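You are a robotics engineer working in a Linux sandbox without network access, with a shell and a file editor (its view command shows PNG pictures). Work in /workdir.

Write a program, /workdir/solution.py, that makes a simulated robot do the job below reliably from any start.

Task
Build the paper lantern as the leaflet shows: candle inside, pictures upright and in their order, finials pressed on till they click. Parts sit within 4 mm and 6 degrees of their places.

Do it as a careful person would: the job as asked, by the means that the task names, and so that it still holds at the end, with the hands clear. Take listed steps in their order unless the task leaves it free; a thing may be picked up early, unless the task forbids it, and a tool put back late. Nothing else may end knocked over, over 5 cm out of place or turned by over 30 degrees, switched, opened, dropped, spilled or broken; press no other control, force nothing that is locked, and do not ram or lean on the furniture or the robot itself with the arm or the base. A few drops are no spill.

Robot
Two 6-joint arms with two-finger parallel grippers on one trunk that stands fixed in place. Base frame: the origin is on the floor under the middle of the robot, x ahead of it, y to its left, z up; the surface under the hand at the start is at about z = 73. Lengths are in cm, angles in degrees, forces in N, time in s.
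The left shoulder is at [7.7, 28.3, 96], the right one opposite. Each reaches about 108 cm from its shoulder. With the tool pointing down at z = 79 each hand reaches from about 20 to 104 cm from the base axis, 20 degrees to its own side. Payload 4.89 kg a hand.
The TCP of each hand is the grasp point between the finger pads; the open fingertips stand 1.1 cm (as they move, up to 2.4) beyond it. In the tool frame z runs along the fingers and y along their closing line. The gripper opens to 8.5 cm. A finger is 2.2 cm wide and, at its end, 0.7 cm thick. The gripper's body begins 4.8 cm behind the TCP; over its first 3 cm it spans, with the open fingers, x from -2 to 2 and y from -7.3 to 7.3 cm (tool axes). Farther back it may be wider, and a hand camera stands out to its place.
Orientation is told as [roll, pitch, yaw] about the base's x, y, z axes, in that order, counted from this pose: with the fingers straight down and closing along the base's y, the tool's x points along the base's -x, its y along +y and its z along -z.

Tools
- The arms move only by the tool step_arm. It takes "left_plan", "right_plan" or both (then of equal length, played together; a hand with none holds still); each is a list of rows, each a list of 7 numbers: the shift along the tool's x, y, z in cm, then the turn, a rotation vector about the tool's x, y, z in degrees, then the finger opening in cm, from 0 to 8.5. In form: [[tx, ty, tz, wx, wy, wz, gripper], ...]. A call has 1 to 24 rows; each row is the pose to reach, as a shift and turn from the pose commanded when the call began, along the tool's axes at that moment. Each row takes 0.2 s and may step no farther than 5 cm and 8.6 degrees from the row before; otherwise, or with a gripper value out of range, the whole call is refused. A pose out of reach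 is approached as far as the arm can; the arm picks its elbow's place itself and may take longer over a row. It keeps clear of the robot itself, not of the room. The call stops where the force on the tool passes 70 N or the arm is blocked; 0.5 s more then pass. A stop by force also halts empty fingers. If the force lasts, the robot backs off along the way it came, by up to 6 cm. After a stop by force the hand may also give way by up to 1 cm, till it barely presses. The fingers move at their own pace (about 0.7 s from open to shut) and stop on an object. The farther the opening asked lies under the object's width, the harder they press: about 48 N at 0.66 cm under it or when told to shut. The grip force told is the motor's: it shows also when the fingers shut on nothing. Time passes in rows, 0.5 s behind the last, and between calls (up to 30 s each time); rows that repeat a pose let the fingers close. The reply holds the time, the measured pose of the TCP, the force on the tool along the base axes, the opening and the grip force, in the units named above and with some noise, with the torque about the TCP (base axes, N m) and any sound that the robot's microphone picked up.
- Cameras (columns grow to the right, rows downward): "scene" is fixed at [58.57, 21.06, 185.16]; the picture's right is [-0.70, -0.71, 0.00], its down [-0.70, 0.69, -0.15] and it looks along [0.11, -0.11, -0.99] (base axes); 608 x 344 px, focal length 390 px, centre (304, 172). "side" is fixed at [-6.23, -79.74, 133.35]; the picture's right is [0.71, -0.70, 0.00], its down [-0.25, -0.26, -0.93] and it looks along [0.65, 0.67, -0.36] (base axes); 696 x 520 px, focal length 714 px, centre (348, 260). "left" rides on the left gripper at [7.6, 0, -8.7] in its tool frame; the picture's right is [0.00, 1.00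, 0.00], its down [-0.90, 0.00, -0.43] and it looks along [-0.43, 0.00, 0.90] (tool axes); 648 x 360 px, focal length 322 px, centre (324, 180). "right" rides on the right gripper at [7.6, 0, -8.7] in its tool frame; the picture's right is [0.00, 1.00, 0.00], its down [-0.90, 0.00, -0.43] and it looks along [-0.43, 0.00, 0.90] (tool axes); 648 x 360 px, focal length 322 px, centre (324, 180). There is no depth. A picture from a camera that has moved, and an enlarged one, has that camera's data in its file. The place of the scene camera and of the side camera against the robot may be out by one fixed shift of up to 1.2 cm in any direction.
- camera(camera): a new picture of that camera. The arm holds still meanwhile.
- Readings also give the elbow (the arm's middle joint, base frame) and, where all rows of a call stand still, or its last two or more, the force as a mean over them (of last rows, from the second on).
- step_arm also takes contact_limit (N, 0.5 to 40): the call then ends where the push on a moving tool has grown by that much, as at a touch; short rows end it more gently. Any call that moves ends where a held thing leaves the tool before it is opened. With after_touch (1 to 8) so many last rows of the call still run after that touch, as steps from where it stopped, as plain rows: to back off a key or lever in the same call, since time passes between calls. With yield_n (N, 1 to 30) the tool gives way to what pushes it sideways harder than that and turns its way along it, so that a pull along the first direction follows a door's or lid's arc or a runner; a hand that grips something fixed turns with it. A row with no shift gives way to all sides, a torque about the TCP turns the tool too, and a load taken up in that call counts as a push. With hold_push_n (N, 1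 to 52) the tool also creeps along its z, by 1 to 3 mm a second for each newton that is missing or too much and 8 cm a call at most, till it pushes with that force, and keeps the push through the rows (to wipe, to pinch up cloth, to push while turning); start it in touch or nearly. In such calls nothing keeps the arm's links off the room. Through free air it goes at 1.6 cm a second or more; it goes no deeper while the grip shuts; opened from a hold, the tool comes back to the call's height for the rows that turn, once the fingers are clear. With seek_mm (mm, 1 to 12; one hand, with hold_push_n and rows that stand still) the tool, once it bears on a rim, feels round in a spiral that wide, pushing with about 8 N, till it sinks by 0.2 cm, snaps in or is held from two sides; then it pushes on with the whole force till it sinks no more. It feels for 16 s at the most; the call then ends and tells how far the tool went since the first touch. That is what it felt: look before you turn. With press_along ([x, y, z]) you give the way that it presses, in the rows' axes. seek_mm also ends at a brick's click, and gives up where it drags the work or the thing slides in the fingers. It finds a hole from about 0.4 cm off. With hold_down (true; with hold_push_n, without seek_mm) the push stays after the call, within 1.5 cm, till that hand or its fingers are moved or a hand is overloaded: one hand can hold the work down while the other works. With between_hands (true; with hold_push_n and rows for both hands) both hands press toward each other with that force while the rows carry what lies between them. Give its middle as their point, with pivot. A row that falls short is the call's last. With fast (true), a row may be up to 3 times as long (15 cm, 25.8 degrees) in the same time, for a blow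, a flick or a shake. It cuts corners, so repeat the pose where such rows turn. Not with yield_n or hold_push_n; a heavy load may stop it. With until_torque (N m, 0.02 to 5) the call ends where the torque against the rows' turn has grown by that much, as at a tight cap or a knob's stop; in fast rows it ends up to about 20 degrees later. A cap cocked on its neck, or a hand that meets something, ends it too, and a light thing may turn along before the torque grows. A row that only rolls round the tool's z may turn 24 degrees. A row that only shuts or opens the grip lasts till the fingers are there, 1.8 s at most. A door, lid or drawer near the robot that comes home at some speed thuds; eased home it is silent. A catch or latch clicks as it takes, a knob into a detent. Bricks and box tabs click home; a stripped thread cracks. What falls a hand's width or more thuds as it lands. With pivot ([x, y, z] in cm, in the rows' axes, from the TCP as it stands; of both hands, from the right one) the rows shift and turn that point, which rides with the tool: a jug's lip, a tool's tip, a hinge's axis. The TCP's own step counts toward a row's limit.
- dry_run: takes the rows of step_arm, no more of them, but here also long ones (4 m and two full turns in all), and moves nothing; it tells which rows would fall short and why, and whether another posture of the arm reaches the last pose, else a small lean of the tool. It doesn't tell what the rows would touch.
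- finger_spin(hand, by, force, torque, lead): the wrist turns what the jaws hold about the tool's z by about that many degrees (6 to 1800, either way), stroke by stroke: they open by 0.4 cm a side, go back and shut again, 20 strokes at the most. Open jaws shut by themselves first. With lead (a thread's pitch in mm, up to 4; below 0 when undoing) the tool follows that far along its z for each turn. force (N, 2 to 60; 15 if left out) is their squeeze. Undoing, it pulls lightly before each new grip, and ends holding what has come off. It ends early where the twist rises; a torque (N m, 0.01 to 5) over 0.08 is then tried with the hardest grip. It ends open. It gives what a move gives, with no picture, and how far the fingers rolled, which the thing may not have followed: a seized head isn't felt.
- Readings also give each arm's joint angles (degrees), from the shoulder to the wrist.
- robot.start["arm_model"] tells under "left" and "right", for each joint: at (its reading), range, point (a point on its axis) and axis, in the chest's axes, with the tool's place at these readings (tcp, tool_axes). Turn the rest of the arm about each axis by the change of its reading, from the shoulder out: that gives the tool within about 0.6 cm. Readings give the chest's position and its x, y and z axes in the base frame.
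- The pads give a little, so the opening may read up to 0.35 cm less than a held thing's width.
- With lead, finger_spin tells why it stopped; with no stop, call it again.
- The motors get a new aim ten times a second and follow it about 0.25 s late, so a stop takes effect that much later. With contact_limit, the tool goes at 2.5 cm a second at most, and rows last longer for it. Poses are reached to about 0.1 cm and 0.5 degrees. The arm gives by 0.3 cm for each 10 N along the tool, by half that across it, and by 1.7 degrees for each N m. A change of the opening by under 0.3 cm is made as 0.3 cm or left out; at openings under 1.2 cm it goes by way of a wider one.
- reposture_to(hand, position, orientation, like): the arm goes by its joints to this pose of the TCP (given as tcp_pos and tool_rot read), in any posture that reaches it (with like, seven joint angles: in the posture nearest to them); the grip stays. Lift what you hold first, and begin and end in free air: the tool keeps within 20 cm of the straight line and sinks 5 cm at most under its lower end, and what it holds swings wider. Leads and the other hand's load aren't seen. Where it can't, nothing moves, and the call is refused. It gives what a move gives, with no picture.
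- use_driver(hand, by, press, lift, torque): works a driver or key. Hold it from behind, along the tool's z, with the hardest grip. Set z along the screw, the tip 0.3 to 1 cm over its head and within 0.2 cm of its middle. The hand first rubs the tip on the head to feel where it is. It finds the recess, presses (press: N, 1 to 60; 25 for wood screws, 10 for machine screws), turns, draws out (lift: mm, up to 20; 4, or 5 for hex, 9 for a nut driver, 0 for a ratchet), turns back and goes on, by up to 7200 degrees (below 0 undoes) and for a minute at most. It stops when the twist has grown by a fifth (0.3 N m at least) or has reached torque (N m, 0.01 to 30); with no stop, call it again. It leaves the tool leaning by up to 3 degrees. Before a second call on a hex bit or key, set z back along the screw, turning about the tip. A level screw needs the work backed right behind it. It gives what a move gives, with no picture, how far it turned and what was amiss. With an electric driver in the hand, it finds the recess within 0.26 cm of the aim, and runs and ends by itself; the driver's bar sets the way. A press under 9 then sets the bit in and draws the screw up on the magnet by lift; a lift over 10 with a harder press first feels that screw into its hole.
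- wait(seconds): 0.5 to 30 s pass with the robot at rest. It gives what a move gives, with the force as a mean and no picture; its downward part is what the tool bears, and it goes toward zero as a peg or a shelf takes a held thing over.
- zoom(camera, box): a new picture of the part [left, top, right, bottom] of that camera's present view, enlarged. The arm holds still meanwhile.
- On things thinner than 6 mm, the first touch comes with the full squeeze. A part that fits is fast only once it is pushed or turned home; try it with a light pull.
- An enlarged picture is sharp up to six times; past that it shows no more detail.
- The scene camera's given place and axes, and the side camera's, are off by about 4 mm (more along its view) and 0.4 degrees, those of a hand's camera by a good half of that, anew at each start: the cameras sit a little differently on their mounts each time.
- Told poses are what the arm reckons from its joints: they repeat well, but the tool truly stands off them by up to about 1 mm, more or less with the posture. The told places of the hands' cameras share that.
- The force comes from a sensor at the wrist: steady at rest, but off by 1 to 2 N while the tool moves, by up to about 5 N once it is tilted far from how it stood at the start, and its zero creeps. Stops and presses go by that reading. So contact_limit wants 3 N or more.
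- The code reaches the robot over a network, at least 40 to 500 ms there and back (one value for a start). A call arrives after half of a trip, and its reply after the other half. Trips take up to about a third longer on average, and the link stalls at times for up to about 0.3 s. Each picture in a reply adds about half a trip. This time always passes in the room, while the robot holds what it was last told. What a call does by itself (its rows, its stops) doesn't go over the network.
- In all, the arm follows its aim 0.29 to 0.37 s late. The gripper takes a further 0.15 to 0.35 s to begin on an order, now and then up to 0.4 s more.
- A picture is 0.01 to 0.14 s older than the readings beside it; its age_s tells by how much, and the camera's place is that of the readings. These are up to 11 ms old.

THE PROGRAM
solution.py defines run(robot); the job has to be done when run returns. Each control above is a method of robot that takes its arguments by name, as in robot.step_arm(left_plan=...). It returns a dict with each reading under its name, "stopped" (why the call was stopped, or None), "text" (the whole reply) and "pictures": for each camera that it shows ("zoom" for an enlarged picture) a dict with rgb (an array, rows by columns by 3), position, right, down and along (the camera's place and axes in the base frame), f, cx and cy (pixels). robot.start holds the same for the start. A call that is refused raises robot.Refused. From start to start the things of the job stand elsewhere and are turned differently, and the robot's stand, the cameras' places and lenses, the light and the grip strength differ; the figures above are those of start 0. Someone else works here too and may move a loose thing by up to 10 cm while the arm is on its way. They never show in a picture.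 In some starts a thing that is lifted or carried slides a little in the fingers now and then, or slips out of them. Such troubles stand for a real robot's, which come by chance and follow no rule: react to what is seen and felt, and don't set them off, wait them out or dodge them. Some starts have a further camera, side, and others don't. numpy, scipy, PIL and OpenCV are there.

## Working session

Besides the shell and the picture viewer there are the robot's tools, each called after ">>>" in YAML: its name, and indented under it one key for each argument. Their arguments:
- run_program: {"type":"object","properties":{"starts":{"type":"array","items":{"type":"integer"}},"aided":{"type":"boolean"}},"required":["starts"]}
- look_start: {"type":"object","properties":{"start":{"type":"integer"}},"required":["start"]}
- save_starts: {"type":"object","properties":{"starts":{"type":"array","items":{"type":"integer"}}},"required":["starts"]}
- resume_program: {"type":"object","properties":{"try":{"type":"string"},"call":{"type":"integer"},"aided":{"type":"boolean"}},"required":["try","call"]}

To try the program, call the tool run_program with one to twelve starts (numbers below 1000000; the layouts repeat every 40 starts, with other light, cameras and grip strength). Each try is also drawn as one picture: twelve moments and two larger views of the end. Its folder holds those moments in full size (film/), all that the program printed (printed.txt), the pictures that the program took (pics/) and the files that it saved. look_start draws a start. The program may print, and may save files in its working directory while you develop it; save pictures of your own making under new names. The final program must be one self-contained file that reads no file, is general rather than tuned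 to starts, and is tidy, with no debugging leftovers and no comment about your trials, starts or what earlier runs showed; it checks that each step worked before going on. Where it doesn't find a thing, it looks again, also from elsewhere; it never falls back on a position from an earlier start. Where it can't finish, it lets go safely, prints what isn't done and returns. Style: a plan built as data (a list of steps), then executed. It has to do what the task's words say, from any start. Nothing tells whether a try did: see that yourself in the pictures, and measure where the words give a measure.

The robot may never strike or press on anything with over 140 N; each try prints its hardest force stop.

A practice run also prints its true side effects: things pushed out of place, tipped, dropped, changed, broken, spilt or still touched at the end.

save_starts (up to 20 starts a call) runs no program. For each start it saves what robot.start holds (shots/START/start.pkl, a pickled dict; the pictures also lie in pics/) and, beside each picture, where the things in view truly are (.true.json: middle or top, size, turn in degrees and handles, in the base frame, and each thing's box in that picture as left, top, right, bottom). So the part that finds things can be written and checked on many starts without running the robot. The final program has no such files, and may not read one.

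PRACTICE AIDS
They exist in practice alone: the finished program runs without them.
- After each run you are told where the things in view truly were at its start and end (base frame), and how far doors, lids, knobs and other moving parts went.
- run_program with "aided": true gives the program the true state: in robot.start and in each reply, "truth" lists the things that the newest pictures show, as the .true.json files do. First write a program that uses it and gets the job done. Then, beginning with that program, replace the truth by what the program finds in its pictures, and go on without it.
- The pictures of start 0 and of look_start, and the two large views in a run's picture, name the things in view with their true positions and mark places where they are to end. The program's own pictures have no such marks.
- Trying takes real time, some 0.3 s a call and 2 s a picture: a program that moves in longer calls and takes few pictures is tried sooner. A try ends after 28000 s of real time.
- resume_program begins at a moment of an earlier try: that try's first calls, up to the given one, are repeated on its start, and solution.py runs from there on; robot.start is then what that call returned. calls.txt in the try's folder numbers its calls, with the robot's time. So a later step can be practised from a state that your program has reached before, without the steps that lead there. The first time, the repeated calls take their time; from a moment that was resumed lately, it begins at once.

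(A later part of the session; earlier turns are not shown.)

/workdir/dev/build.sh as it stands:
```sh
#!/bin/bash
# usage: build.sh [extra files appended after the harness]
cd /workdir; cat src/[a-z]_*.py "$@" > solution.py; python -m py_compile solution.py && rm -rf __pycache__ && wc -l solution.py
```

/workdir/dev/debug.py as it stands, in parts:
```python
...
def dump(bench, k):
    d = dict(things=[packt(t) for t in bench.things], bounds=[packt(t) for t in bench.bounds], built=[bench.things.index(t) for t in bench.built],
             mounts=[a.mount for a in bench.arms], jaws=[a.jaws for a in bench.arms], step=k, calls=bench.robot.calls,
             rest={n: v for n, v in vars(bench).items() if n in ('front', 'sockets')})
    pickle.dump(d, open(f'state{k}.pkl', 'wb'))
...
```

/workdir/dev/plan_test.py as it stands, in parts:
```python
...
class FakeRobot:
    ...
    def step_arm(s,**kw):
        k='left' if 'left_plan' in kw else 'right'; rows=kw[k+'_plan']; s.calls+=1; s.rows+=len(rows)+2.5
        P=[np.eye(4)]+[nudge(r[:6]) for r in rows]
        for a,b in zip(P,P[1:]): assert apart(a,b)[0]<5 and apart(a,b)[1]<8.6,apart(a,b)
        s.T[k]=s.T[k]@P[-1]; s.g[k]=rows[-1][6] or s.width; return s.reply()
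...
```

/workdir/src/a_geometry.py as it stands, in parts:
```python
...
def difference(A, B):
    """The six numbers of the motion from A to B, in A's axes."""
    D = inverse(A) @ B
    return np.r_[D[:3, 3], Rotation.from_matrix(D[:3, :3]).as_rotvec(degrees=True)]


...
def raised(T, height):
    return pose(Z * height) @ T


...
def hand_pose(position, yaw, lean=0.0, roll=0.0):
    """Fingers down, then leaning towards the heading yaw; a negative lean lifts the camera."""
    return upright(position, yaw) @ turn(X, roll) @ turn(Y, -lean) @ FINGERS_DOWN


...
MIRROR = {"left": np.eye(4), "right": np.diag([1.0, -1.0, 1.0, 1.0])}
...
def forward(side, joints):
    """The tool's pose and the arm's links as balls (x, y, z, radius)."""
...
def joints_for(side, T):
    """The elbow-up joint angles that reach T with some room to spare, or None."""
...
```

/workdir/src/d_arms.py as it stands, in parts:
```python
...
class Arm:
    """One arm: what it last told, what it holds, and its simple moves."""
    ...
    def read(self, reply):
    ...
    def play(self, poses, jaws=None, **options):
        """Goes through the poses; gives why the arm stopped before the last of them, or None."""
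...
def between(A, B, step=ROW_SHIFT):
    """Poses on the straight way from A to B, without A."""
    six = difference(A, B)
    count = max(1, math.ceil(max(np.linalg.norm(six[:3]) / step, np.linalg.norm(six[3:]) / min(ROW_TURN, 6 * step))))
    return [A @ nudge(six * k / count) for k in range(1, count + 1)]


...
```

>>> run_program:
  starts: [0,23]

```text
start 0: the program ran to its end; ended at 847 s after 427 calls; force stops 0; side effects: hl lattice1 is still touched; picture: runs/011_start0/film.png
truly, at the start (base frame, cm): lantern plinth middle [81.5, 12.3, 74.8], turned -71.0 degrees; lantern post middle [92.0, 49.5, 84.0], turned -90.0 degrees; lantern post middle [92.0, 43.5, 84.0], turned -90.0 degrees; lantern post middle [92.0, 37.5, 84.0], turned -90.0 degrees; lantern post middle [92.0, 31.5, 84.0], turned -90.0 degrees; plum panel middle [72.3, -15.5, 80.1], turned -90.0 degrees; lattice strip middle [80.3, -28.3, 75.1], turned -90.0 degrees; orchid panel middle [80.3, -15.5, 80.1], turned -90.0 degrees; lattice strip middle [76.3, -28.3, 75.1], turned -90.0 degrees; chrysanthemum panel middle [68.3, -15.6, 80.1], turned -90.0 degrees; lattice strip middle [72.3, -28.3, 75.1], turned -90.0 degrees; bamboo panel middle [76.3, -15.5, 80.1], turned -90.0 degrees; lattice strip middle [68.3, -28.4, 75.1], turned -90.0 degrees; candle holder middle [81.1, 47.2, 74.5], turned 87.0 degrees; battery candle middle [73.4, 56.2, 77.0], turned 99.0 degrees; top frame middle [90.1, -26.8, 74.9], turned -90.0 degrees
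truly, at the end (base frame, cm): lantern plinth middle [72.5, 5.4, 74.8], turned -99.0 degrees; lantern post middle [68.0, 11.7, 84.7], turned -99.0 degrees; lantern post middle [66.2, 0.9, 84.7], turned -99.0 degrees; lantern post middle [78.9, 10.0, 84.7], turned -99.0 degrees; lantern post middle [77.1, -0.9, 84.7], turned -99.0 degrees; plum panel middle [67.1, 6.4, 82.7], turned -100.0 degrees; lattice strip middle [80.3, -28.3, 75.1], turned -90.0 degrees; orchid panel middle [71.6, 0.0, 82.7], turned 170.0 degrees; lattice strip middle [72.3, 1.0, 97.7], turned -2.0 degrees; chrysanthemum panel middle [78.0, 4.5, 82.7], turned -99.0 degrees; lattice strip middle [78.0, 4.5, 91.1], turned -100.0 degrees; bamboo panel middle [73.4, 10.8, 82.7], turned -9.0 degrees; lattice strip middle [73.4, 10.9, 91.1], turned -10.0 degrees; candle holder middle [72.5, 5.4, 77.1], turned 48.0 degrees; battery candle middle [72.5, 5.4, 80.5], turned 59.0 degrees; top frame middle [90.1, -26.8, 74.9], turned -90.0 degrees
FAILED 14 lattice strip 3 Trouble('the strip does not go in')

start 23: the program ran to its end; ended at 488 s after 322 calls; force stops 0; side effects: hl daisy is still touched; picture: runs/011_start23/film.png
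truly, at the start (base frame, cm): lantern plinth middle [76.7, -2.7, 74.8], turned 5.0 degrees; lantern post middle [92.0, 39.5, 84.0], turned -90.0 degrees; lantern post middle [92.0, 33.5, 84.0], turned -90.0 degrees; lantern post middle [92.0, 27.5, 84.0], turned -90.0 degrees; lantern post middle [92.0, 21.5, 84.0], turned -90.0 degrees; plum panel middle [71.1, -25.9, 80.1], turned -86.0 degrees; lattice strip middle [79.8, -38.1, 75.1], turned -86.0 degrees; orchid panel middle [79.1, -25.4, 80.1], turned -86.0 degrees; lattice strip middle [75.8, -38.4, 75.1], turned -86.0 degrees; chrysanthemum panel middle [67.1, -26.1, 80.1], turned -86.0 degrees; lattice strip middle [71.8, -38.6, 75.1], turned -86.0 degrees; bamboo panel middle [75.1, -25.6, 80.1], turned -86.0 degrees; lattice strip middle [67.8, -38.9, 75.1], turned -86.0 degrees; candle holder middle [86.0, 20.4, 74.5], turned -66.0 degrees; battery candle middle [76.2, 41.7, 77.4], turned -67.0 degrees; top frame middle [89.4, -36.1, 74.9], turned -86.0 degrees
truly, at the end (base frame, cm): lantern plinth middle [72.6, -5.8, 74.8], turned -16.0 degrees; lantern post middle [68.8, 1.1, 84.7], turned -106.0 degrees; lantern post middle [65.8, -9.6, 84.7], turned -106.0 degrees; lantern post middle [79.4, -2.0, 84.7], turned -106.0 degrees; lantern post middle [76.4, -12.6, 84.7], turned -105.0 degrees; plum panel middle [71.1, -25.9, 80.1], turned -86.0 degrees; lattice strip middle [79.8, -38.1, 75.1], turned -86.0 degrees; orchid panel middle [79.1, -25.4, 80.1], turned -86.0 degrees; lattice strip middle [75.8, -38.4, 75.1], turned -86.0 degrees; chrysanthemum panel middle [77.6, -7.2, 102.7], turned -106.0 degrees; lattice strip middle [71.8, -38.6, 75.1], turned -86.0 degrees; bamboo panel middle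 [74.0, -0.4, 82.7], turned -16.0 degrees; lattice strip middle [67.8, -38.9, 75.1], turned -86.0 degrees; candle holder middle [72.6, -5.8, 77.1], turned -86.0 degrees; battery candle middle [72.6, -5.8, 80.5], turned -101.0 degrees; top frame middle [89.4, -36.1, 74.9], turned -86.0 degrees
FAILED 9 chrysanthemum panel Trouble('the chrysanthemum panel does not go in')
```

```bash
cd /workdir; sed -n '/== 1 /,/== 6 /p' runs/011_start23/log.txt | cut -c1-250 | sed 's/  */ /g' | head -150
```

```text
== 1 set the plinth call 48 t=98 real=118
 move plinth (np.float64(0.13), 'right', array([ 0. , 0. , 4.99, 0. , 0. , 15. ]), 0) 0.2s
 #49 r n=9 g=8.5 -> [76.67, -2.83, 84.43] [-0.2, -0.1, 19.6] o=8.5 F=[0.4, -1.2, 0.4] 
 fit37 [25] plinth 0.97 [-0.01 0.04 0. 0. 0. -0.01]
 #51 r n=3 g=8.2 -> [76.73, -2.77, 84.46] [-0.2, -0.1, 19.5] o=8.23 F=[0.0, -1.5, 0.8] 
 #52 r n=3 g=8.2 -> [76.64, -2.76, 80.39] [0.3, 0.3, 19.5] o=8.23 F=[1.0, -0.9, 0.3] 
 #53 r n=8 g=8.2 {'contact_limit': 7} -> [76.73, -2.76, 77.96] [0.3, -0.1, 19.5] o=8.23 F=[0.6, -0.4, 0.4] 
 #54 r n=2 g=0.0 -> [76.64, -2.76, 77.98] [0.1, -0.1, 19.6] o=5.81 F=[0.7, -0.7, 0.5] 
 #55 r n=9 g=0.0 -> [72.58, -5.71, 77.98] [0.1, -0.2, -1.3] o=5.81 F=[0.7, 0.2, 0.2] 
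 #56 r n=2 g=8.2 -> [72.58, -5.71, 77.98] [0.1, -0.1, -1.3] o=8.27 F=[0.5, -0.1, 0.2] 
 #57 r n=5 g=8.2 -> [72.53, -5.73, 84.48] [0.1, -0.2, -1.3] o=8.27 F=[1.0, -0.9, -0.8] 
 #58 r n=4 g=8.5 -> [69.88, -6.42, 92.81] [-0.1, -9.7, 14.8] o=8.5 F=[0.9, -1.7, -0.7] 
 fit38 [26] plinth 0.95 [ 0.01 -0.01 0. 0. 0. 0.01]
== 2 holder into the ring call 59 t=115 real=137
 move holder (np.float64(0.1), 'left', array([ -0.32, 0. , 3.21, 0. , -12. , 0. ]), 0) 0.2s
 #60 r n=14 g=8.5 -> [50.11, -48.04, 113.1] [-0.1, 0.3, 0.1] o=8.5 F=[0.5, -0.4, -0.1] 
 #61 l n=15 g=8.5 -> [84.26, 20.32, 82.86] [0.2, -11.9, 3.0] o=8.5 F=[0.7, -0.5, -0.2] 
 fit39 [27] holder 0.92 [ 0.15 0.08 -0. 0. 0. 0. ]
 #63 l n=3 g=7.0 -> [84.36, 20.35, 82.98] [-0.3, -12.1, 3.1] o=7.06 F=[0.8, -0.4, 0.5] 
 #64 l n=3 g=7.0 -> [85.25, 20.47, 78.94] [0.3, -11.8, 2.5] o=7.06 F=[1.3, -0.4, 0.1] 
 #65 l n=8 g=7.0 {'contact_limit': 7} -> [85.73, 20.39, 76.61] [-0.3, -12.0, 3.1] o=7.06 F=[0.9, -0.8, 0.6] 
 #66 l n=2 g=0.0 -> [85.73, 20.39, 76.61] [-0.2, -12.0, 3.1] o=4.91 F=[1.2, -1.0, 1.0] 
 #67 l n=8 g=0.0 {'contact_limit': 20} -> [85.7, 20.39, 80.64] [-0.2, -12.0, 3.1] o=4.91 F=[1.5, -0.4, 0.2] 
 #68 l n=8 g=0.0 -> [72.29, -5.64, 81.57] [-0.1, -12.3, -16.3] o=4.91 F=[1.1, -0.4, -0.9] 
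 #69 r n=12 g=8.5 -> [62.67, -23.04, 91.95] [0.0, -52.7, 60.0] o=8.5 F=[2.0, -2.3, 0.4] 
 fit40 [28] plinth 0.87 [-0.02 -0. -0.01 0. 0. -0.12]
 fit41 [29, 30] holder 0.96 [ 0.02 0.03 0.02 0.41 0.21 -0.07] | plinth 1.00 [ 0. 0.05 -0. -0.02 0.03 0.03]
 #73 l n=4 g=0.0 -> [72.35, -5.64, 80.42] [0.4, -12.0, -16.4] o=4.91 F=[1.4, -0.5, -0.3] 
 fit42 [31, 32] holder 0.95 [ 0.01 0.03 0.01 0.76 -0.07 -0.13] | plinth 1.00 [ 0.03 0.02 -0.01 -0.01 0.01 0.02]
 #76 l n=2 g=0.0 -> [72.35, -5.65, 80.42] [0.6, -12.4, -16.4] o=4.91 F=[1.2, -0.5, -0.3] 
 #77 l n=12 g=0.0 {'contact_limit': 5} -> [72.36, -5.63, 79.49] [1.1, -12.1, -16.5] o=4.91 F=[0.5, -1.1, -0.7] 
 #78 l n=7 g=0.0 {'contact_limit': 6} -> [72.33, -5.63, 79.27] [1.0, -12.2, -16.5] o=4.91 F=[1.5, 0.5, 0.5] stopped in row 7 (left hand): the force on the tool changed by as much as was asked; the commanded pose now lies on the row's line, as far a
 lower holder left 0.08
 #79 l n=2 g=7.0 -> [72.33, -5.63, 79.27] [1.0, -12.2, -16.5] o=7.06 F=[1.3, 0.2, 0.1] 
 #80 l n=5 g=7.0 -> [70.9, -5.34, 85.53] [1.0, -12.2, -16.5] o=7.06 F=[0.9, -0.6, 0.0] 
 fit43 [33] holder 0.94 [-0.06 -0.02 -0.04 -0.17 0.05 -0.02]
== 3 candle into the holder call 81 t=150 real=178
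 move candle (np.float64(0.24), 'left', array([ -0.18, 0. , 5.46, 0. , -15. , 0. ]), 345) 0.3s
 #82 r n=12 g=8.5 -> [50.02, -48.08, 113.02] [-0.2, 0.1, 0.1] o=8.5 F=[1.0, 0.3, -0.4] 
 #83 l n=13 g=8.5 -> [74.34, 41.51, 85.33] [0.2, -15.1, 2.8] o=8.5 F=[1.9, -0.9, 1.0] 
 fit44 [34] candle 0.88 [0.11 0.06 0.02 0. 0. 0. ]
 #85 l n=3 g=6.0 -> [74.43, 41.67, 85.15] [0.2, -15.1, 2.8] o=6.04 F=[1.3, -1.0, 0.0] 
 #86 l n=3 g=6.0 -> [75.52, 41.66, 81.28] [-0.3, -15.0, 2.4] o=6.04 F=[0.1, -0.1, 0.1] 
 #87 l n=8 g=6.0 {'contact_limit': 7} -> [76.08, 41.71, 78.87] [-0.3, -15.0, 2.9] o=6.04 F=[1.2, -0.8, 0.3] 
 #88 l n=2 g=0.0 -> [76.08, 41.73, 78.89] [-0.1, -15.0, 2.9] o=3.78 F=[1.4, -0.9, -0.4] 
 #89 l n=8 g=0.0 {'contact_limit': 20} -> [76.06, 41.75, 82.86] [-0.1, -15.0, 2.9] o=3.78 F=[0.9, -0.1, -0.8] 
 #90 l n=13 g=0.0 -> [72.43, -5.66, 85.36] [0.1, -14.9, -31.3] o=3.78 F=[1.1, 0.0, 0.0] 
 #91 r n=13 g=8.5 -> [63.79, -14.49, 90.74] [0.2, -52.8, 44.7] o=8.5 F=[0.8, -2.5, 0.0] 
 fit45 [35] plinth+ 0.93 [-0.02 -0.01 -0. 0. 0. 0. ]
 fit46 [36, 37, 38] candle 0.87 [ 0.1 0. -0.05 -0.62 -0.69 0.1 ] | holder 0.96 [ 0.01 -0.04 0.02 -0.01 0. 0. ]
 #96 l n=4 g=0.0 -> [72.54, -5.57, 84.04] [-0.8, -14.2, -31.0] o=3.78 F=[1.6, -0.7, -1.2] 
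 fit47 [39, 40] candle 0.92 [-0.04 -0.02 -0.02 0.02 0.52 -0.04] | holder 1.00 [ 0.01 0.06 0.01 -0. 0. 0. ]
 #99 l n=2 g=0.0 -> [72.53, -5.57, 84.05] [-0.8, -14.9, -31.0] o=3.78 F=[1.5, -0.3, -0.4] 
 #100 l n=14 g=0.0 {'contact_limit': 5} -> [72.58, -5.51, 82.98] [-0.8, -14.9, -31.0] o=3.78 F=[1.3, -0.3, -0.7] 
 #101 l n=2 g=0.0 {'contact_limit': 8} -> [72.59, -5.51, 82.3] [-0.8, -14.9, -31.0] o=3.78 F=[1.6, -0.4, 0.0] 
 #102 l n=9 g=0.0 {'contact_limit': 6} -> [72.57, -5.55, 81.99] [-0.8, -14.9, -31.0] o=3.78 F=[0.9, -0.2, 0.8] stopped in row 9 (left hand): the force on the tool changed by as much as was asked; the commanded pose now lies on the row's line, as fa
 lower candle left 0.14
 #103 l n=2 g=6.0 -> [72.57, -5.55, 81.99] [-0.8, -14.9, -31.0] o=6.04 F=[1.0, -0.2, 0.6] 
 #104 l n=5 g=6.0 -> [71.14, -4.69, 88.23] [-0.8, -15.0, -31.0] o=6.04 F=[1.1, -0.6, 0.3] 
 fit48 [41] candle 0.90 [ 0. 0.02 0.16 0.47 -0.26 0. ]
== 4 post 1 call 105 t=187 real=221
 move post (np.float64(0.12), 'left', array([ -0.49, 0. , 11.99, 0. , -45. , 0. ]), 0) 0.0s
 #106 r n=13 g=8.5 -> [50.04, -48.01, 113.01] [0.2, 0.2, 0.1] o=8.5 F=[1.0, -1.0, -0.4] 
 #107 l n=9 g=6.1 -> [86.93, 21.48, 90.07] [0.1, -45.2, -1.2] o=6.04 F=[3.3, -1.5, 1.2] 
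 fit49 [42] post 0.86 [ 0.21 0.08 0.01 -0.04 0.19 -1.23]
 #109 l n=3 g=3.6 -> [87.12, 21.69, 90.05] [-0.1, -44.7, -2.1] o=3.63 F=[1.9, -2.6, 0.6] 
 #110 l n=3 g=3.6 -> [89.88, 21.52, 87.2] [-0.1, -44.7, -2.1] o=3.63 F=[2.8, -1.2, 1.5] 
 #111 l n=8 g=3.6 {'contact_limit': 7} -> [91.62, 21.52, 85.38] [-0.1, -44.7, -2.1] o=3.63 F=[2.1, -0.9, 1.4] 
 #112 l n=2 g=0.0 -> [91.62, 21.52, 85.41] [-0.1, -44.9, -2.0] o=1.79 F=[2.3, -2.2, 1.2] 
 #113 l n=9 g=0.0 {'contact_limit': 20} -> [91.67, 21.55, 89.93] [0.0, -44.9, -2.1] o=1.79 F=[2.0, -1.8, 1.0] 
 #114 l n=10 g=0.0 -> [75.78, -12.32, 89.65] [-0.1, -45.1, -16.4] o=1.79 F=[1.8, -1.2, 0.4] 
 #115 r n=15 g=8.5 -> [76.42, -32.57, 91.41] [-0.4, -52.4, 90.2] o=8.5 F=[1.2, -2.6, -0.3] 
 fit50 [43] plinth+ 0.74 [-0.05 -0.07 0. 0. 0. 0.06]
 fit51 [44, 45, 46] post 0.86 [ 0.09 0.02 -0.15 0.41 -0.07 0.26] | plinth 0.96 [ 0.05 0.06 0.02 -0.01 0.02 0.01]
 #120 l n=4 g=0.0 -> [76.06, -12.39, 88.39] [0.0, -45.1, -15.9] o=1.79 F=[1.7, -1.4, 1.0] 
 fit52 [47, 48] post 1.00 [-0. 0.01 -0.06 0.08 -0.03 -0.05] | plinth 0.99 [-0.01 -0. 0.01 -0.02 -0. 0.04]
 #123 l n=2 g=0.0 -> [75.95, -12.42, 88.4] [0.0, -45.1, -15.4] o=1.79 F=[2.9, -1.8, 1.0] 
 #124 l n=15 g=0.0 {'contact_limit': 5} -> [76.07, -12.47, 87.22] [0.6, -44.8, -16.3] o=1.79 F=[3.2, -1.7, 0.9] 
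 #125 l n=2 g=0.0 {'contact_limit': 8} -> [76.04, -12.36, 86.45] [-0.1, -45.0, -15.9] o=1.79 F=[2.7, -2.1, 0.5] 
 #126 l n=9 g=0.0 {'contact_limit': 6} -> [76.02, -12.45, 86.1] [0.2, -45.3, -15.7] o=1.79 F=[2.8, -0.7, 5.4] 
 lower post left 0.05
 #127 l n=2 g=3.6 -> [76.01, -12.45, 86.1] [0.2, -45.3, -15.7] o=3.59 F=[2.9, -1.1, 1.7] 
 #128 l n=5 g=3.6 -> [71.63, -11.24, 90.38] [0.2, -45.3, -15.7] o=3.55 F=[2.5, -0.8, 1.0] 
 fit53 [49] post 0.81 [-0.02 0.09 -0.04 -0.1 0.1 -0.2 ]
== 5 post 2 call 129 t=223 real=270
 move post (np.float64(0.08), 'left', array([ -0.49, 0. , 11.99, 0. , -45. , 0. ]), 0) 0.0s
 #130 r n=15 g=8.5 -> [50.02, -48.07, 113.09] [-0.1, 0.0, 0.2] o=8.5 F=[1.2, -0.2, -0.2] 
 #131 l n=15 g=6.1 -> [86.77, 27.48, 90.19] [0.1, -45.1, -1.0] o=6.08 F=[2.9, -1.4, 1.2] 
 fit54 [50] post 0.88 [ 0.13 0.07 0. -0.11 0.32 0.48]
 #133 l n=3 g=3.6 -> [87.2, 27.58, 89.98] [0.0, -44.6, -0.4] o=3.59 F=[2.5, -1.3, 1.3] 
 #134 l n=3 g=3.6 -> [89.96, 27.52, 87.22] [0.0, -44.6, -0.4] o=3.59 F=[2.6, -1.8, 1.7] 
 #135 l n=8 g=3.6 {'contact_limit': 7} -> [91.71, 27.47, 85.41] [0.0, -44.6, -0.4] o=3.55 F=[2.7, -1.6, 1.8] 
 #136 l n=2 g=0.0 -> [91.71, 27.45, 85.4] [-0.2, -44.7, -0.3] o=1.79 F=[3.1, -1.8, 1.5] 
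 #137 l n=9 g=0.0 {'contact_limit': 20} -> [91.74, 27.46, 89.92] [-0.3, -44.7, -0.2] o=1.79 F=[2.5, -1.3, 0.5] 
 #138 l n=9 g=0.0 -> [78.95, -1.77, 89.75] [-0.2, -45.0, -16.4] o=1.79 F=[3.3, -0.7, 0.9] 
 #139 r n=12 g=8.5 -> [69.45, -19.21, 91.48] [0.4, -52.4, 59.6] o=8.5 F=[1.2, -3.0, -0.5] 
 fit55 [51] plinth+ 0.77 [ 0.03 -0.05 -0. 0. 0. 0.01]
 fit56 [52, 53, 54] post 0.87 [ 0.08 0.04 -0.16 0.41 -0.23 0.33] | plinth 1.00 [ 0.02 0.04 0. -0.01 -0. -0.04]
 #144 l n=4 g=0.0 -> [79.11, -1.91, 88.31] [-0.2, -44.9, -15.4] o=1.79 F=[2.6, -1.0, 0.7] 
 fit57 [55, 56] post 1.00 [-0.02 -0.01 -0.01 0.08 0.01 -0. ] | plinth 0.97 [-0.02 0.04 -0. -0.01 -0. 0.05]
 #147 l n=2 g=0.0 -> [79.19, -1.78, 88.4] [-0.2, -44.9, -15.4] o=1.79 F=[3.4, -1.0, 0.7] 
 #148 l n=1 g=0.0 {'contact_limit': 4} -> [79.14, -1.92, 88.08] [0.4, -44.7, -16.3] o=1.79 F=[3.0, -1.6, 1.4] 
 #149 l n=11 g=0.0 {'contact_limit': 5} -> [79.17, -1.89, 87.26] [0.3, -44.8, -15.7] o=1.79 F=[3.7, -1.6, 1.0] 
 #150 l n=2 g=0.0 {'contact_limit': 8} -> [79.13, -1.82, 86.5] [0.0, -44.9, -15.6] o=1.79 F=[2.7, -1.5, 1.0] 
 #151 l n=9 g=0.0 {'contact_limit': 6} -> [79.14, -1.82, 86.09] [0.0, -45.0, -15.6] o=1.79 F=[2.7, -0.7, 5.9] 
 lower post left 0.04
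 #152 l n=2 g=3.6 -> [79.13, -1.82, 86.09] [0.0, -45.0, -15.6] o=3.55 F=[2.6, -1.2, 0.7] 
 #153 l n=5 g=3.6 -> [74.74, -0.58, 90.42] [0.0, -45.0, -16.1] o=3.55 F=[3.3, -1.0, 0.8] 
 fit58 [57] post 0.72 [-0.01 0.1 -0.11 -0.15 0.15 -0.15]
== 6 post 3 call 154 t=261 real=319
```

```bash
cd /workdir && grep -h 'stopped in' runs/011_start*/log.txt | head -1 | cut -c100-900; sed -n '/== 9 /,$p' runs/011_start23/log.txt | cut -c1-215 | sed 's/  */ /g; s/stopped in row.*/STOP/' | head -50; grep -h '==\|lower' runs/011_start0/log.txt | tr '\n' ' '; grep -ho 'sound[^|]*' runs/011_start*/log.txt | sort | uniq -c | head
```

```text
 -0.3, 1.1] stopped in row 8 (left hand): the force on the tool changed by as much as was asked; the commanded pose now lies on the row's line, as far along as the tool got stopped in row 8 (left hand): the force on the tool changed by as much as was asked; the commanded pose now lies on the row's line, as far along as the tool got
== 9 chrysanthemum panel call 268 t=422 real=554
 move chrysanthemum panel (np.float64(0.64), 'right', array([ 0. , 0. , 13.99, 0. , 0. , 0. ]), 180) 0.4s
 #269 l n=13 g=8.5 -> [49.94, 48.03, 112.99] [0.0, 0.1, 0.1] o=8.5 F=[1.0, -1.5, -0.3] 
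 #270 r n=20 g=4.7 -> [66.74, -26.24, 93.87] [0.3, -0.1, 94.2] o=4.68 F=[1.0, -0.1, -0.4] 
 fit83 [103] chrysanthemum panel 0.98 [ 0.03 -0.17 0. 1.01 0. -0.43]
 #272 r n=3 g=2.2 -> [67.23, -26.22, 93.86] [0.8, 0.0, 93.7] o=2.18 F=[1.2, -0.5, -0.4] 
 #273 r n=3 g=2.2 -> [67.2, -26.21, 89.84] [0.9, 0.0, 93.7] o=2.18 F=[0.6, -0.7, 0.5] 
 #274 r n=8 g=2.2 {'contact_limit': 7} -> [67.22, -26.2, 87.32] [0.9, 0.0, 93.7] o=2.18 F=[1.2, -0.2, 0.2] 
 #275 r n=2 g=0.0 -> [67.22, -26.2, 87.32] [0.9, 0.0, 93.7] o=0.47 F=[1.0, -0.6, 0.4] 
 #276 r n=10 g=0.0 {'contact_limit': 20} -> [67.22, -26.18, 92.3] [0.9, 0.0, 93.7] o=0.47 F=[1.2, -0.2, -0.1] 
 #277 r n=11 g=0.0 -> [78.01, -7.09, 110.8] [0.2, 0.3, 74.1] o=0.47 F=[1.0, -1.9, 0.0] 
 #278 l n=14 g=8.5 -> [69.0, 1.7, 107.04] [0.0, -52.5, -45.0] o=8.5 F=[3.7, -1.5, 1.6] 
 fit84 [104] plinth+ 0.76 [ 0.06 -0.01 0.02 0. 0. -0.13]
 fit85 [105, 106, 107] chrysanthemum panel 0.87 [-0.15 0.01 -0.08 0.09 -0.02 0.29] | post 0.69 [ 0.03 -0.01 0.02 -0.15 -0.3 -0.39] | post 0.83 [-0. -0.02 0. 0.38 0.25 0.1 ]
 #283 r n=4 g=0.0 -> [77.89, -7.41, 109.57] [-0.2, 0.1, 74.6] o=0.47 F=[0.6, -0.5, -0.1] 
 fit86 [108, 109] chrysanthemum panel 0.95 [ 0.07 -0.01 0.05 0.25 -0.01 0.29] | post 0.89 [ 0. 0. 0.01 -0.01 -0.14 -0.33] | post 0.81 [-0. -0. 0. -0.16 -0.12 0.12]
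 #286 r n=2 g=0.0 -> [77.84, -7.32, 109.56] [0.3, 0.4, 75.1] o=0.47 F=[0.6, 0.2, -0.9] 
 fit87 [110, 111] chrysanthemum panel 0.95 [-0. -0.01 0.01 0.3 -0.05 0.05] | post 0.96 [-0.01 0. 0. -0.16 -0.02 -0.89] | post 0.79 [-0.01 -0. 0. -0.11 -0.09 -0.01]
 #289 r n=2 g=0.0 -> [77.95, -7.27, 109.65] [0.2, 0.4, 75.1] o=0.47 F=[0.3, -0.8, -0.7] 
 #290 r n=7 g=0.0 {'contact_limit': 4} -> [77.83, -7.29, 107.15] [0.6, 0.0, 74.6] o=0.47 F=[1.2, -0.2, -0.2] 
 #291 r n=11 g=0.0 {'contact_limit': 5} -> [77.86, -7.27, 106.91] [0.8, -0.2, 74.6] o=0.47 F=[1.3, -0.8, 1.1] STOP
 lower chrysanthemum panel left 16.98
 #292 r n=7 g=0.0 -> [77.83, -7.21, 109.89] [0.6, 0.3, 75.1] o=0.47 F=[1.0, -1.1, -0.6] 
 fit88 [112, 113, 114] chrysanthemum panel 0.90 [ 0. -0.02 -0.02 -0.17 0.17 0.05] | post 0.75 [ 0. 0. -0. -0.08 0.04 -0.18] | post 0.85 [-0.01 -0.02 -0.01 0.11 0.16 -0.57]
 #296 r n=2 g=0.0 -> [77.85, -7.31, 109.6] [0.6, 0.2, 75.1] o=0.47 F=[1.1, -0.3, 0.7] 
 fit89 [115, 116] chrysanthemum panel 0.93 [ 0.02 -0.01 -0. 0.04 -0.01 0.01] | post 0.96 [-0.04 -0. 0. 0.04 -0.41 0.14] | post 0.80 [-0. 0. -0. -0.19 -0.01 -0.52]
 #299 r n=2 g=0.0 -> [77.84, -7.31, 109.6] [0.1, 0.0, 75.1] o=0.47 F=[0.4, -0.4, 0.0] 
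 #300 r n=7 g=0.0 {'contact_limit': 4} -> [77.84, -7.23, 107.17] [0.6, 0.3, 75.1] o=0.47 F=[0.4, -0.1, 0.3] 
 #301 r n=12 g=0.0 {'contact_limit': 5} -> [77.86, -7.21, 106.9] [0.6, -0.2, 75.7] o=0.47 F=[0.6, -1.2, 1.0] STOP
 lower chrysanthemum panel left 16.99
 #302 r n=7 g=0.0 -> [77.77, -7.24, 109.86] [0.6, -0.2, 75.7] o=0.47 F=[1.2, -0.6, -1.2] 
 fit90 [117, 118, 119] chrysanthemum panel 0.94 [-0.03 0. 0.03 0.23 -0.01 -0.24] | post 0.00 [0. 0. 0. 0. 0. 0.] | post 0.77 [-0.03 -0.02 -0. 0.29 -0.3 -0.07]
 #306 r n=2 g=0.0 -> [77.81, -7.33, 109.65] [0.3, 0.3, 74.7] o=0.47 F=[0.4, -0.5, 0.2] 
 fit91 [120, 121] chrysanthemum panel 1.00 [ 0. -0. -0.01 0.01 -0.03 0. ] | post 0.00 [0. 0. 0. 0. 0. 0.] | post 0.00 [0. 0. 0. 0. 0. 0.]
 #309 r n=2 g=0.0 -> [77.84, -7.34, 109.64] [1.0, 0.1, 74.7] o=0.47 F=[0.5, 0.2, 0.1] 
 #310 r n=7 g=0.0 {'contact_limit': 4} -> [77.7, -7.31, 107.2] [0.3, 0.3, 74.7] o=0.47 F=[0.8, -0.6, 0.6] 
 #311 r n=12 g=0.0 {'contact_limit': 5} -> [77.76, -7.28, 106.91] [0.4, -0.1, 74.7] o=0.47 F=[1.1, -0.8, 0.5] STOP
 lower chrysanthemum panel left 16.98
 #312 r n=7 g=0.0 -> [77.76, -7.27, 109.86] [0.8, 0.2, 74.7] o=0.47 F=[0.9, -0.7, 0.2] 
 fit92 [122, 123, 124] chrysanthemum panel 1.00 [ 0. -0. -0.01 0. -0.18 -0.2 ] | post 0.00 [0. 0. 0. 0. 0. 0.] | post 0.00 [0. 0. 0. 0. 0. 0.]
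 #316 r n=2 g=0.0 -> [77.76, -7.38, 109.68] [0.8, 0.1, 74.7] o=0.47 F=[1.4, -0.9, -0.1] 
 fit93 [125, 126] chrysanthemum panel 1.00 [-0. 0. 0.01 -0.01 0.12 -0.01] | post 0.00 [0. 0. 0. 0. 0. 0.] | post 0.00 [0. 0. 0. 0. 0. 0.]
 #319 r n=2 g=0.0 -> [77.85, -7.35, 109.55] [0.1, 0.3, 74.7] o=0.47 F=[1.0, -0.7, -0.3] 
 #320 r n=6 g=0.0 {'contact_limit': 4} -> [77.75, -7.31, 107.19] [0.9, 0.2, 74.7] o=0.47 F=[1.2, -0.9, 0.2] 
 #321 r n=12 g=0.0 {'contact_limit': 5} -> [77.74, -7.3, 106.91] [0.9, 0.1, 74.2] o=0.47 F=[0.8, -0.7, 1.6] STOP
 lower chrysanthemum panel left 16.98
 #322 r n=7 g=0.0 -> [77.71, -7.28, 109.88] [0.9, 0.2, 74.2] o=0.47 F=[0.9, -0.3, -0.9] 
Traceback (most recent call last):
 File "solution.py", line 1714, in run
 try: step(bench, *args)
== 0 find the parts call 0 t=0 real=0 == 1 set the plinth call 44 t=107 real=122 == 2 holder into the ring call 56 t=135 real=149    lower holder left 0.04 == 3 candle into the holder call 78 t=174 real=194    lower candle left 0.10 == 4 post 1 call 102 t=219 real=243    lower post left 0.06 == 5 post 2 call 126 t=262 real=297    lower post left 0.09 == 6 post 3 call 151 t=306 real=352    lower post left 0.02 == 7 post 4 call 175 t=351 real=419    lower post left 0.04 == 8 bamboo panel call 199 t=398 real=481    lower bamboo panel left -0.00 == 9 chrysanthemum panel call 226 t=458 real=559    lower chrysanthemum panel left 0.68    lower chrysanthemum panel left 0.03 == 10 orchid panel call 266 t=548 real=688    lower orchid panel left -0.04 == 11 plum panel call 292 t=603 real=757    lower plum panel left -0.01 == 12 lattice strip 1 call 318 t=658 real=832    lower strip left -0.01 == 13 lattice strip 2 call 343 t=709 real=896    lower strip left 0.03 == 14 lattice strip 3 call 367 t=758 real=954    lower strip left 3.60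    lower strip left 3.60    lower strip left 3.61    lower strip left 3.39 
```

```bash
cd /workdir && cat > dev/r2.py <<'EOF'
def run(robot):
    out=[]
    for side in ('left','right'):
        arm=Arm(robot,side); aim=arm.T.copy()
        def go(P):
            nonlocal aim
            r=robot.step_arm(**{side+'_plan':[[*map(float,difference(aim,T)),8.5] for T in P]}); arm.read(r); aim=P[-1]
            out.append((side,aim.copy(),arm.T.copy(),arm.joints.copy(),[T.copy() for T in P])); return r
        T=MIRROR[side]@hand_pose((62,20,108),-25,30)@MIRROR[side]
        go(between(aim,T)+[T])
        q=joints_for(side,T); rng=np.random.default_rng(1)
        unit_=np.array([.05,.05,.05,.3,.3,.3])
        for k in [6,1,1,-.5,-.5,-.5,-.5,-.5,-.5,-1,-1,.3,.3,.3,.3,.3,.3,.3,.3,1,1,0,0,-6,6]:
            q=q+k*unit_; T=forward(side,q)[0]; go([T,T])
        for k in range(10):
            q=q+rng.normal(size=6)*unit_*4; T=forward(side,q)[0]; go(between(aim,T))
    pickle.dump(out,open('play.pkl','wb'))
    T=raised(arm.T,-40)
    r=robot.step_arm(right_plan=[[0,0,0,0,0,0,8.5]]); print(r['text'])
EOF
dev/build.sh dev/debug.py dev/r2.py
```

```text
1736 solution.py
```

>>> run_program:
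  starts: [0,23]

```text
start 0: the program ran to its end; ended at 94 s after 73 calls; force stops 0; side effects: none; picture: runs/012_start0/film.png
truly, at the start (base frame, cm): lantern plinth middle [81.5, 12.3, 74.8], turned -71.0 degrees; lantern post middle [92.0, 49.5, 84.0], turned -90.0 degrees; lantern post middle [92.0, 43.5, 84.0], turned -90.0 degrees; lantern post middle [92.0, 37.5, 84.0], turned -90.0 degrees; lantern post middle [92.0, 31.5, 84.0], turned -90.0 degrees; plum panel middle [72.3, -15.5, 80.1], turned -90.0 degrees; lattice strip middle [80.3, -28.3, 75.1], turned -90.0 degrees; orchid panel middle [80.3, -15.5, 80.1], turned -90.0 degrees; lattice strip middle [76.3, -28.3, 75.1], turned -90.0 degrees; chrysanthemum panel middle [68.3, -15.6, 80.1], turned -90.0 degrees; lattice strip middle [72.3, -28.3, 75.1], turned -90.0 degrees; bamboo panel middle [76.3, -15.5, 80.1], turned -90.0 degrees; lattice strip middle [68.3, -28.4, 75.1], turned -90.0 degrees; candle holder middle [81.1, 47.2, 74.5], turned 87.0 degrees; battery candle middle [73.4, 56.2, 77.0], turned 99.0 degrees; top frame middle [90.1, -26.8, 74.9], turned -90.0 degrees
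truly, at the end (base frame, cm): lantern plinth middle [81.5, 12.3, 74.8], turned -71.0 degrees; lantern post middle [92.0, 49.5, 84.0], turned -90.0 degrees; lantern post middle [92.0, 43.5, 84.0], turned -90.0 degrees; lantern post middle [92.0, 37.5, 84.0], turned -90.0 degrees; lantern post middle [92.0, 31.5, 84.0], turned -90.0 degrees; plum panel middle [72.3, -15.5, 80.1], turned -90.0 degrees; lattice strip middle [80.3, -28.3, 75.1], turned -90.0 degrees; orchid panel middle [80.3, -15.5, 80.1], turned -90.0 degrees; lattice strip middle [76.3, -28.3, 75.1], turned -90.0 degrees; chrysanthemum panel middle [68.3, -15.6, 80.1], turned -90.0 degrees; lattice strip middle [72.3, -28.3, 75.1], turned -90.0 degrees; bamboo panel middle [76.3, -15.5, 80.1], turned -90.0 degrees; lattice strip middle [68.3, -28.4, 75.1], turned -90.0 degrees; candle holder middle [81.1, 47.2, 74.5], turned 87.0 degrees; battery candle middle [73.4, 56.2, 77.0], turned 99.0 degrees; top frame middle [90.1, -26.8, 74.9], turned -90.0 degrees
clock: 93.5
left_tcp_pos: [62.55, 21.51, 108.79]
left_tool_rot: [3.0, -31.3, -22.0]
left_wrist_force: [-1.0, -0.9, 0.0]
left_mean force: [-1.1, -0.64, 0.13]
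left_torque: [0.11, -0.08, 0.09]
left_opening: 8.52
left_grip_force: 0.0
left_joint angles: [4.5, 0.7, 0.0, 110.5, 142.1, 83.9, -15.0]
left_elbow: [6.51, 41.31, 138.5]
right_tcp_pos: [62.54, -21.52, 108.74]
right_tool_rot: [-3.1, -31.4, 22.1]
right_wrist_force: [-2.7, 0.9, 1.6]
right_mean force: [-2.83, 0.87, 1.68]
right_torque: [-0.15, -0.3, -0.15]
right_opening: 8.52
right_grip_force: 0.0
right_joint angles: [4.5, 0.7, 0.0, 110.7, 142.4, 83.9, -15.0]
right_elbow: [6.49, -41.3, 138.51]
right joints allow a turn about the tool's z of: [190.0, -160.0]
chest position: [-0.0, -0.0, 96.0]
chest axes: [[1.0, 0.0, 0.0], [0.0, 1.0, 0.0], [0.0, 0.0, 1.0]]

start 23: the program ran to its end; ended at 75 s after 73 calls; force stops 0; side effects: none; picture: runs/012_start23/film.png
truly, at the start (base frame, cm): lantern plinth middle [76.7, -2.7, 74.8], turned 5.0 degrees; lantern post middle [92.0, 39.5, 84.0], turned -90.0 degrees; lantern post middle [92.0, 33.5, 84.0], turned -90.0 degrees; lantern post middle [92.0, 27.5, 84.0], turned -90.0 degrees; lantern post middle [92.0, 21.5, 84.0], turned -90.0 degrees; plum panel middle [71.1, -25.9, 80.1], turned -86.0 degrees; lattice strip middle [79.8, -38.1, 75.1], turned -86.0 degrees; orchid panel middle [79.1, -25.4, 80.1], turned -86.0 degrees; lattice strip middle [75.8, -38.4, 75.1], turned -86.0 degrees; chrysanthemum panel middle [67.1, -26.1, 80.1], turned -86.0 degrees; lattice strip middle [71.8, -38.6, 75.1], turned -86.0 degrees; bamboo panel middle [75.1, -25.6, 80.1], turned -86.0 degrees; lattice strip middle [67.8, -38.9, 75.1], turned -86.0 degrees; candle holder middle [86.0, 20.4, 74.5], turned -66.0 degrees; battery candle middle [76.2, 41.7, 77.4], turned -67.0 degrees; top frame middle [89.4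, -36.1, 74.9], turned -86.0 degrees
truly, at the end (base frame, cm): lantern plinth middle [76.7, -2.7, 74.8], turned 5.0 degrees; lantern post middle [92.0, 39.5, 84.0], turned -90.0 degrees; lantern post middle [92.0, 33.5, 84.0], turned -90.0 degrees; lantern post middle [92.0, 27.5, 84.0], turned -90.0 degrees; lantern post middle [92.0, 21.5, 84.0], turned -90.0 degrees; plum panel middle [71.1, -25.9, 80.1], turned -86.0 degrees; lattice strip middle [79.8, -38.1, 75.1], turned -86.0 degrees; orchid panel middle [79.1, -25.4, 80.1], turned -86.0 degrees; lattice strip middle [75.8, -38.4, 75.1], turned -86.0 degrees; chrysanthemum panel middle [67.1, -26.1, 80.1], turned -86.0 degrees; lattice strip middle [71.8, -38.6, 75.1], turned -86.0 degrees; bamboo panel middle [75.1, -25.6, 80.1], turned -86.0 degrees; lattice strip middle [67.8, -38.9, 75.1], turned -86.0 degrees; candle holder middle [86.0, 20.4, 74.5], turned -66.0 degrees; battery candle middle [76.2, 41.7, 77.4], turned -67.0 degrees; top frame middle [89.4, -36.1, 74.9], turned -86.0 degrees
clock: 74.9
left_tcp_pos: [62.53, 21.53, 108.77]
left_tool_rot: [3.1, -31.6, -21.9]
left_wrist_force: [2.2, -0.2, 0.8]
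left_mean force: [2.12, -0.33, 0.76]
left_torque: [0.07, 0.26, -0.04]
left_opening: 8.5
left_grip_force: 0.0
left_joint angles: [4.5, 0.6, 0.0, 110.8, 142.6, 83.9, -14.9]
left_elbow: [6.39, 41.31, 138.51]
right_tcp_pos: [62.52, -21.58, 108.8]
right_tool_rot: [-2.9, -31.4, 22.2]
right_wrist_force: [0.5, -2.3, -0.7]
right_mean force: [0.53, -2.25, -0.44]
right_torque: [0.3, -0.02, 0.15]
right_opening: 8.5
right_grip_force: 0.2
right_joint angles: [4.3, 0.6, 0.0, 110.6, 142.1, 83.6, -15.3]
right_elbow: [6.39, -41.3, 138.5]
right joints allow a turn about the tool's z of: [190.0, -160.0]
chest position: [-0.0, 0.01, 96.01]
chest axes: [[1.0, 0.0, 0.0], [0.0, 1.0, 0.0], [0.0, 0.0, 1.0]]
```

```bash
cd /workdir && cat > dev/t4.py <<'EOF'
exec(open('/workdir/dev/lib.py').read())
for n in (0,23):
  D=pickle.load(open(f'/workdir/runs/012_start{n}/play.pkl','rb'))
  for side in ('left','right'):
    d=[x for x in D if x[0]==side]
    C=np.array([joints_for(side,x[1]) for x in d]); M=np.array([joints_for(side,x[2]) for x in d]); R=np.array([x[3] for x in d])
    E=M-C; S=np.sign(np.diff(C,axis=0))
    if n==23 and side=='left':
        for k in range(len(d)): print(np.round(C[k]-C[0],2),np.round(E[k],2),np.round(R[k]-C[k],2))
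    big=list(range(24,len(d)))+[1,2]
    print(n,side,'half width',np.round([-np.polyfit(S[np.array(big)-1,j],E[big,j],1)[0] for j in range(6)],3))
EOF
python dev/t4.py
```

```text
0 left half width [-0.028  0.013  0.027 -0.003  0.092  0.032]
0 right half width [ 0.009  0.016 -0.028  0.148 -0.042 -0.05 ]
[0. 0. 0. 0. 0. 0.] [ 0.06 -0.03  0.07  0.19  0.14  0.16] [0.02 0.   0.03 0.14 0.04 0.15]
[0.3 0.3 0.3 1.8 1.8 1.8] [ 0.1   0.03 -0.05 -0.08  0.21  0.02] [ 0.02  0.    0.03 -0.06  0.14 -0.05]
[0.35 0.35 0.35 2.1  2.1  2.1 ] [ 0.15  0.1  -0.24 -0.32  0.21  0.26] [ 0.07  0.05 -0.12 -0.26  0.14  0.25]
[0.4 0.4 0.4 2.4 2.4 2.4] [-0.02 -0.07  0.1   0.07 -0.07 -0.25] [ 0.02  0.    0.13  0.14 -0.06 -0.25]
[0.37 0.37 0.37 2.25 2.25 2.25] [ 0.01 -0.03  0.11  0.22  0.08 -0.1 ] [ 0.05  0.03  0.15  0.29  0.09 -0.1 ]
[0.35 0.35 0.35 2.1  2.1  2.1 ] [ 0.13  0.06 -0.17 -0.2   0.17  0.25] [ 0.17  0.05 -0.12 -0.16  0.14  0.25]
[0.32 0.33 0.32 1.95 1.95 1.95] [ 0.17  0.09 -0.18 -0.17  0.36  0.4 ] [ 0.1   0.08 -0.1  -0.11  0.29  0.4 ]
[0.3 0.3 0.3 1.8 1.8 1.8] [ 0.05  0.08 -0.08  0.03  0.16 -0.  ] [ 0.02  0.1  -0.07 -0.06  0.14 -0.05]
[0.28 0.28 0.27 1.65 1.65 1.65] [0.13 0.01 0.05 0.2  0.34 0.2 ] [0.15 0.03 0.05 0.09 0.29 0.2 ]
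[0.25 0.25 0.25 1.5  1.5  1.5 ] [ 0.17  0.12 -0.1   0.1   0.28 -0.1 ] [ 0.17  0.15 -0.02  0.14  0.24 -0.15]
[0.2 0.2 0.2 1.2 1.2 1.2] [ 0.17  0.14 -0.23 -0.2   0.35  0.27] [ 0.12  0.1  -0.27 -0.26  0.34  0.25]
[0.15 0.15 0.15 0.9  0.9  0.9 ] [-0.    0.06  0.09  0.32 -0.17  0.13] [-0.03  0.05  0.08  0.34 -0.16  0.15]
[0.16 0.16 0.16 0.99 0.99 0.99] [-0.03  0.03  0.1   0.23 -0.26  0.03] [-0.04  0.04  0.06  0.25 -0.25  0.06]
[0.18 0.18 0.18 1.08 1.08 1.08] [-0.24  0.02  0.09  0.12 -0.44 -0.22] [-0.16  0.02  0.05  0.06 -0.34 -0.13]
[0.2  0.2  0.19 1.17 1.17 1.17] [-0.26 -0.    0.08  0.03 -0.54 -0.33] [-0.17  0.01  0.03 -0.03 -0.43 -0.22]
[0.21 0.21 0.21 1.26 1.26 1.26] [ 0.1   0.08 -0.15 -0.22  0.27  0.16] [ 0.11  0.09 -0.28 -0.32  0.28  0.19]
[0.22 0.22 0.22 1.35 1.35 1.35] [ 0.1   0.06 -0.18 -0.33  0.18  0.08] [ 0.1   0.08 -0.3  -0.41  0.19  0.1 ]
[0.24 0.24 0.24 1.44 1.44 1.44] [ 0.07  0.19 -0.35 -0.44  0.09 -0.02] [ 0.08  0.16 -0.41 -0.5   0.1  -0.09]
[0.25 0.26 0.25 1.53 1.53 1.53] [ 0.06  0.17 -0.38 -0.54 -0.   -0.11] [ 0.07  0.15 -0.43 -0.59  0.01 -0.18]
[0.27 0.27 0.27 1.62 1.62 1.62] [ 0.21  0.09 -0.05  0.2   0.41  0.29] [ 0.15  0.13 -0.04  0.12  0.42  0.23]
[0.32 0.32 0.32 1.92 1.92 1.92] [-0.01  0.1  -0.2  -0.25  0.05 -0.17] [ 0.    0.08 -0.19 -0.18  0.02 -0.17]
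[0.37 0.37 0.37 2.22 2.22 2.22] [-0.01  0.17 -0.36 -0.5  -0.08  0.  ] [ 0.05  0.13 -0.34 -0.38  0.02  0.03]
[0.37 0.37 0.37 2.22 2.22 2.22] [ 0.02  0.15 -0.29 -0.32  0.01  0.05] [ 0.05  0.13 -0.34 -0.38  0.02  0.03]
[0.37 0.37 0.37 2.22 2.22 2.22] [ 0.03  0.17 -0.35 -0.46  0.04  0.05] [ 0.05  0.13 -0.34 -0.38  0.02  0.03]
[0.07 0.07 0.07 0.42 0.42 0.42] [-0.01  0.1  -0.06 -0.01 -0.04  0.19] [ 0.05  0.13 -0.04  0.02  0.02  0.23]
[0.37 0.37 0.37 2.22 2.22 2.22] [ 0.05  0.13 -0.17 -0.08  0.14  0.18] [ 0.05  0.13 -0.24 -0.18  0.12  0.23]
[0.44 0.53 0.44 0.66 3.31 2.76] [-0.15  0.01  0.11  0.12 -0.43 -0.21] [-0.12  0.07  0.09  0.08 -0.36 -0.2 ]
[0.33 0.65 0.51 1.01 3.34 3.41] [ 0.02  0.1  -0.12 -0.04  0.13  0.25] [-0.01  0.05 -0.18 -0.07  0.2   0.24]
[0.18 0.62 0.41 1.73 3.39 3.06] [ 0.22  0.15 -0.03  0.3   0.47  0.27] [0.24 0.18 0.01 0.31 0.45 0.29]
[0.03 0.57 0.41 1.4  4.94 4.27] [-0.04 -0.01  0.17  0.33  0.01  0.05] [-0.01 -0.07  0.21  0.34  0.    0.08]
[-0.51  0.19  0.38  0.89  5.2   4.53] [-0.15 -0.    0.01 -0.06 -0.31  0.05] [-0.16  0.01 -0.05 -0.05 -0.25  0.02]
[-0.09 -0.03  0.3   3.34  5.97  5.33] [-0.02  0.1  -0.14 -0.19 -0.08  0.07] [-0.09  0.03 -0.18 -0.2  -0.13  0.03]
[-0.19 -0.36  0.34  3.47  4.5   4.51] [ 0.03  0.07 -0.07  0.09 -0.    0.02] [ 0.02  0.06 -0.11  0.07  0.04  0.05]
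[-0.21 -0.55  0.32  3.59  4.54  3.9 ] [-0.11 -0.    0.17  0.35 -0.2  -0.03] [-0.17 -0.05  0.21  0.35 -0.3  -0.05]
[-0.09 -0.37  0.38  2.61  5.42  3.3 ] [-0.02 -0.01 -0.08 -0.16 -0.04  0.08] [ 0.01 -0.03 -0.06 -0.16  0.02  0.16]
[ 0.09 -0.59  0.56  2.58  3.92  2.92] [0.08 0.01 0.09 0.34 0.22 0.33] [ 0.04 -0.01  0.06  0.36  0.22  0.23]
23 left half width [-0.015 -0.004  0.014  0.045  0.025  0.03 ]
23 right half width [-0.011 -0.004 -0.019 -0.009 -0.018  0.016]
```

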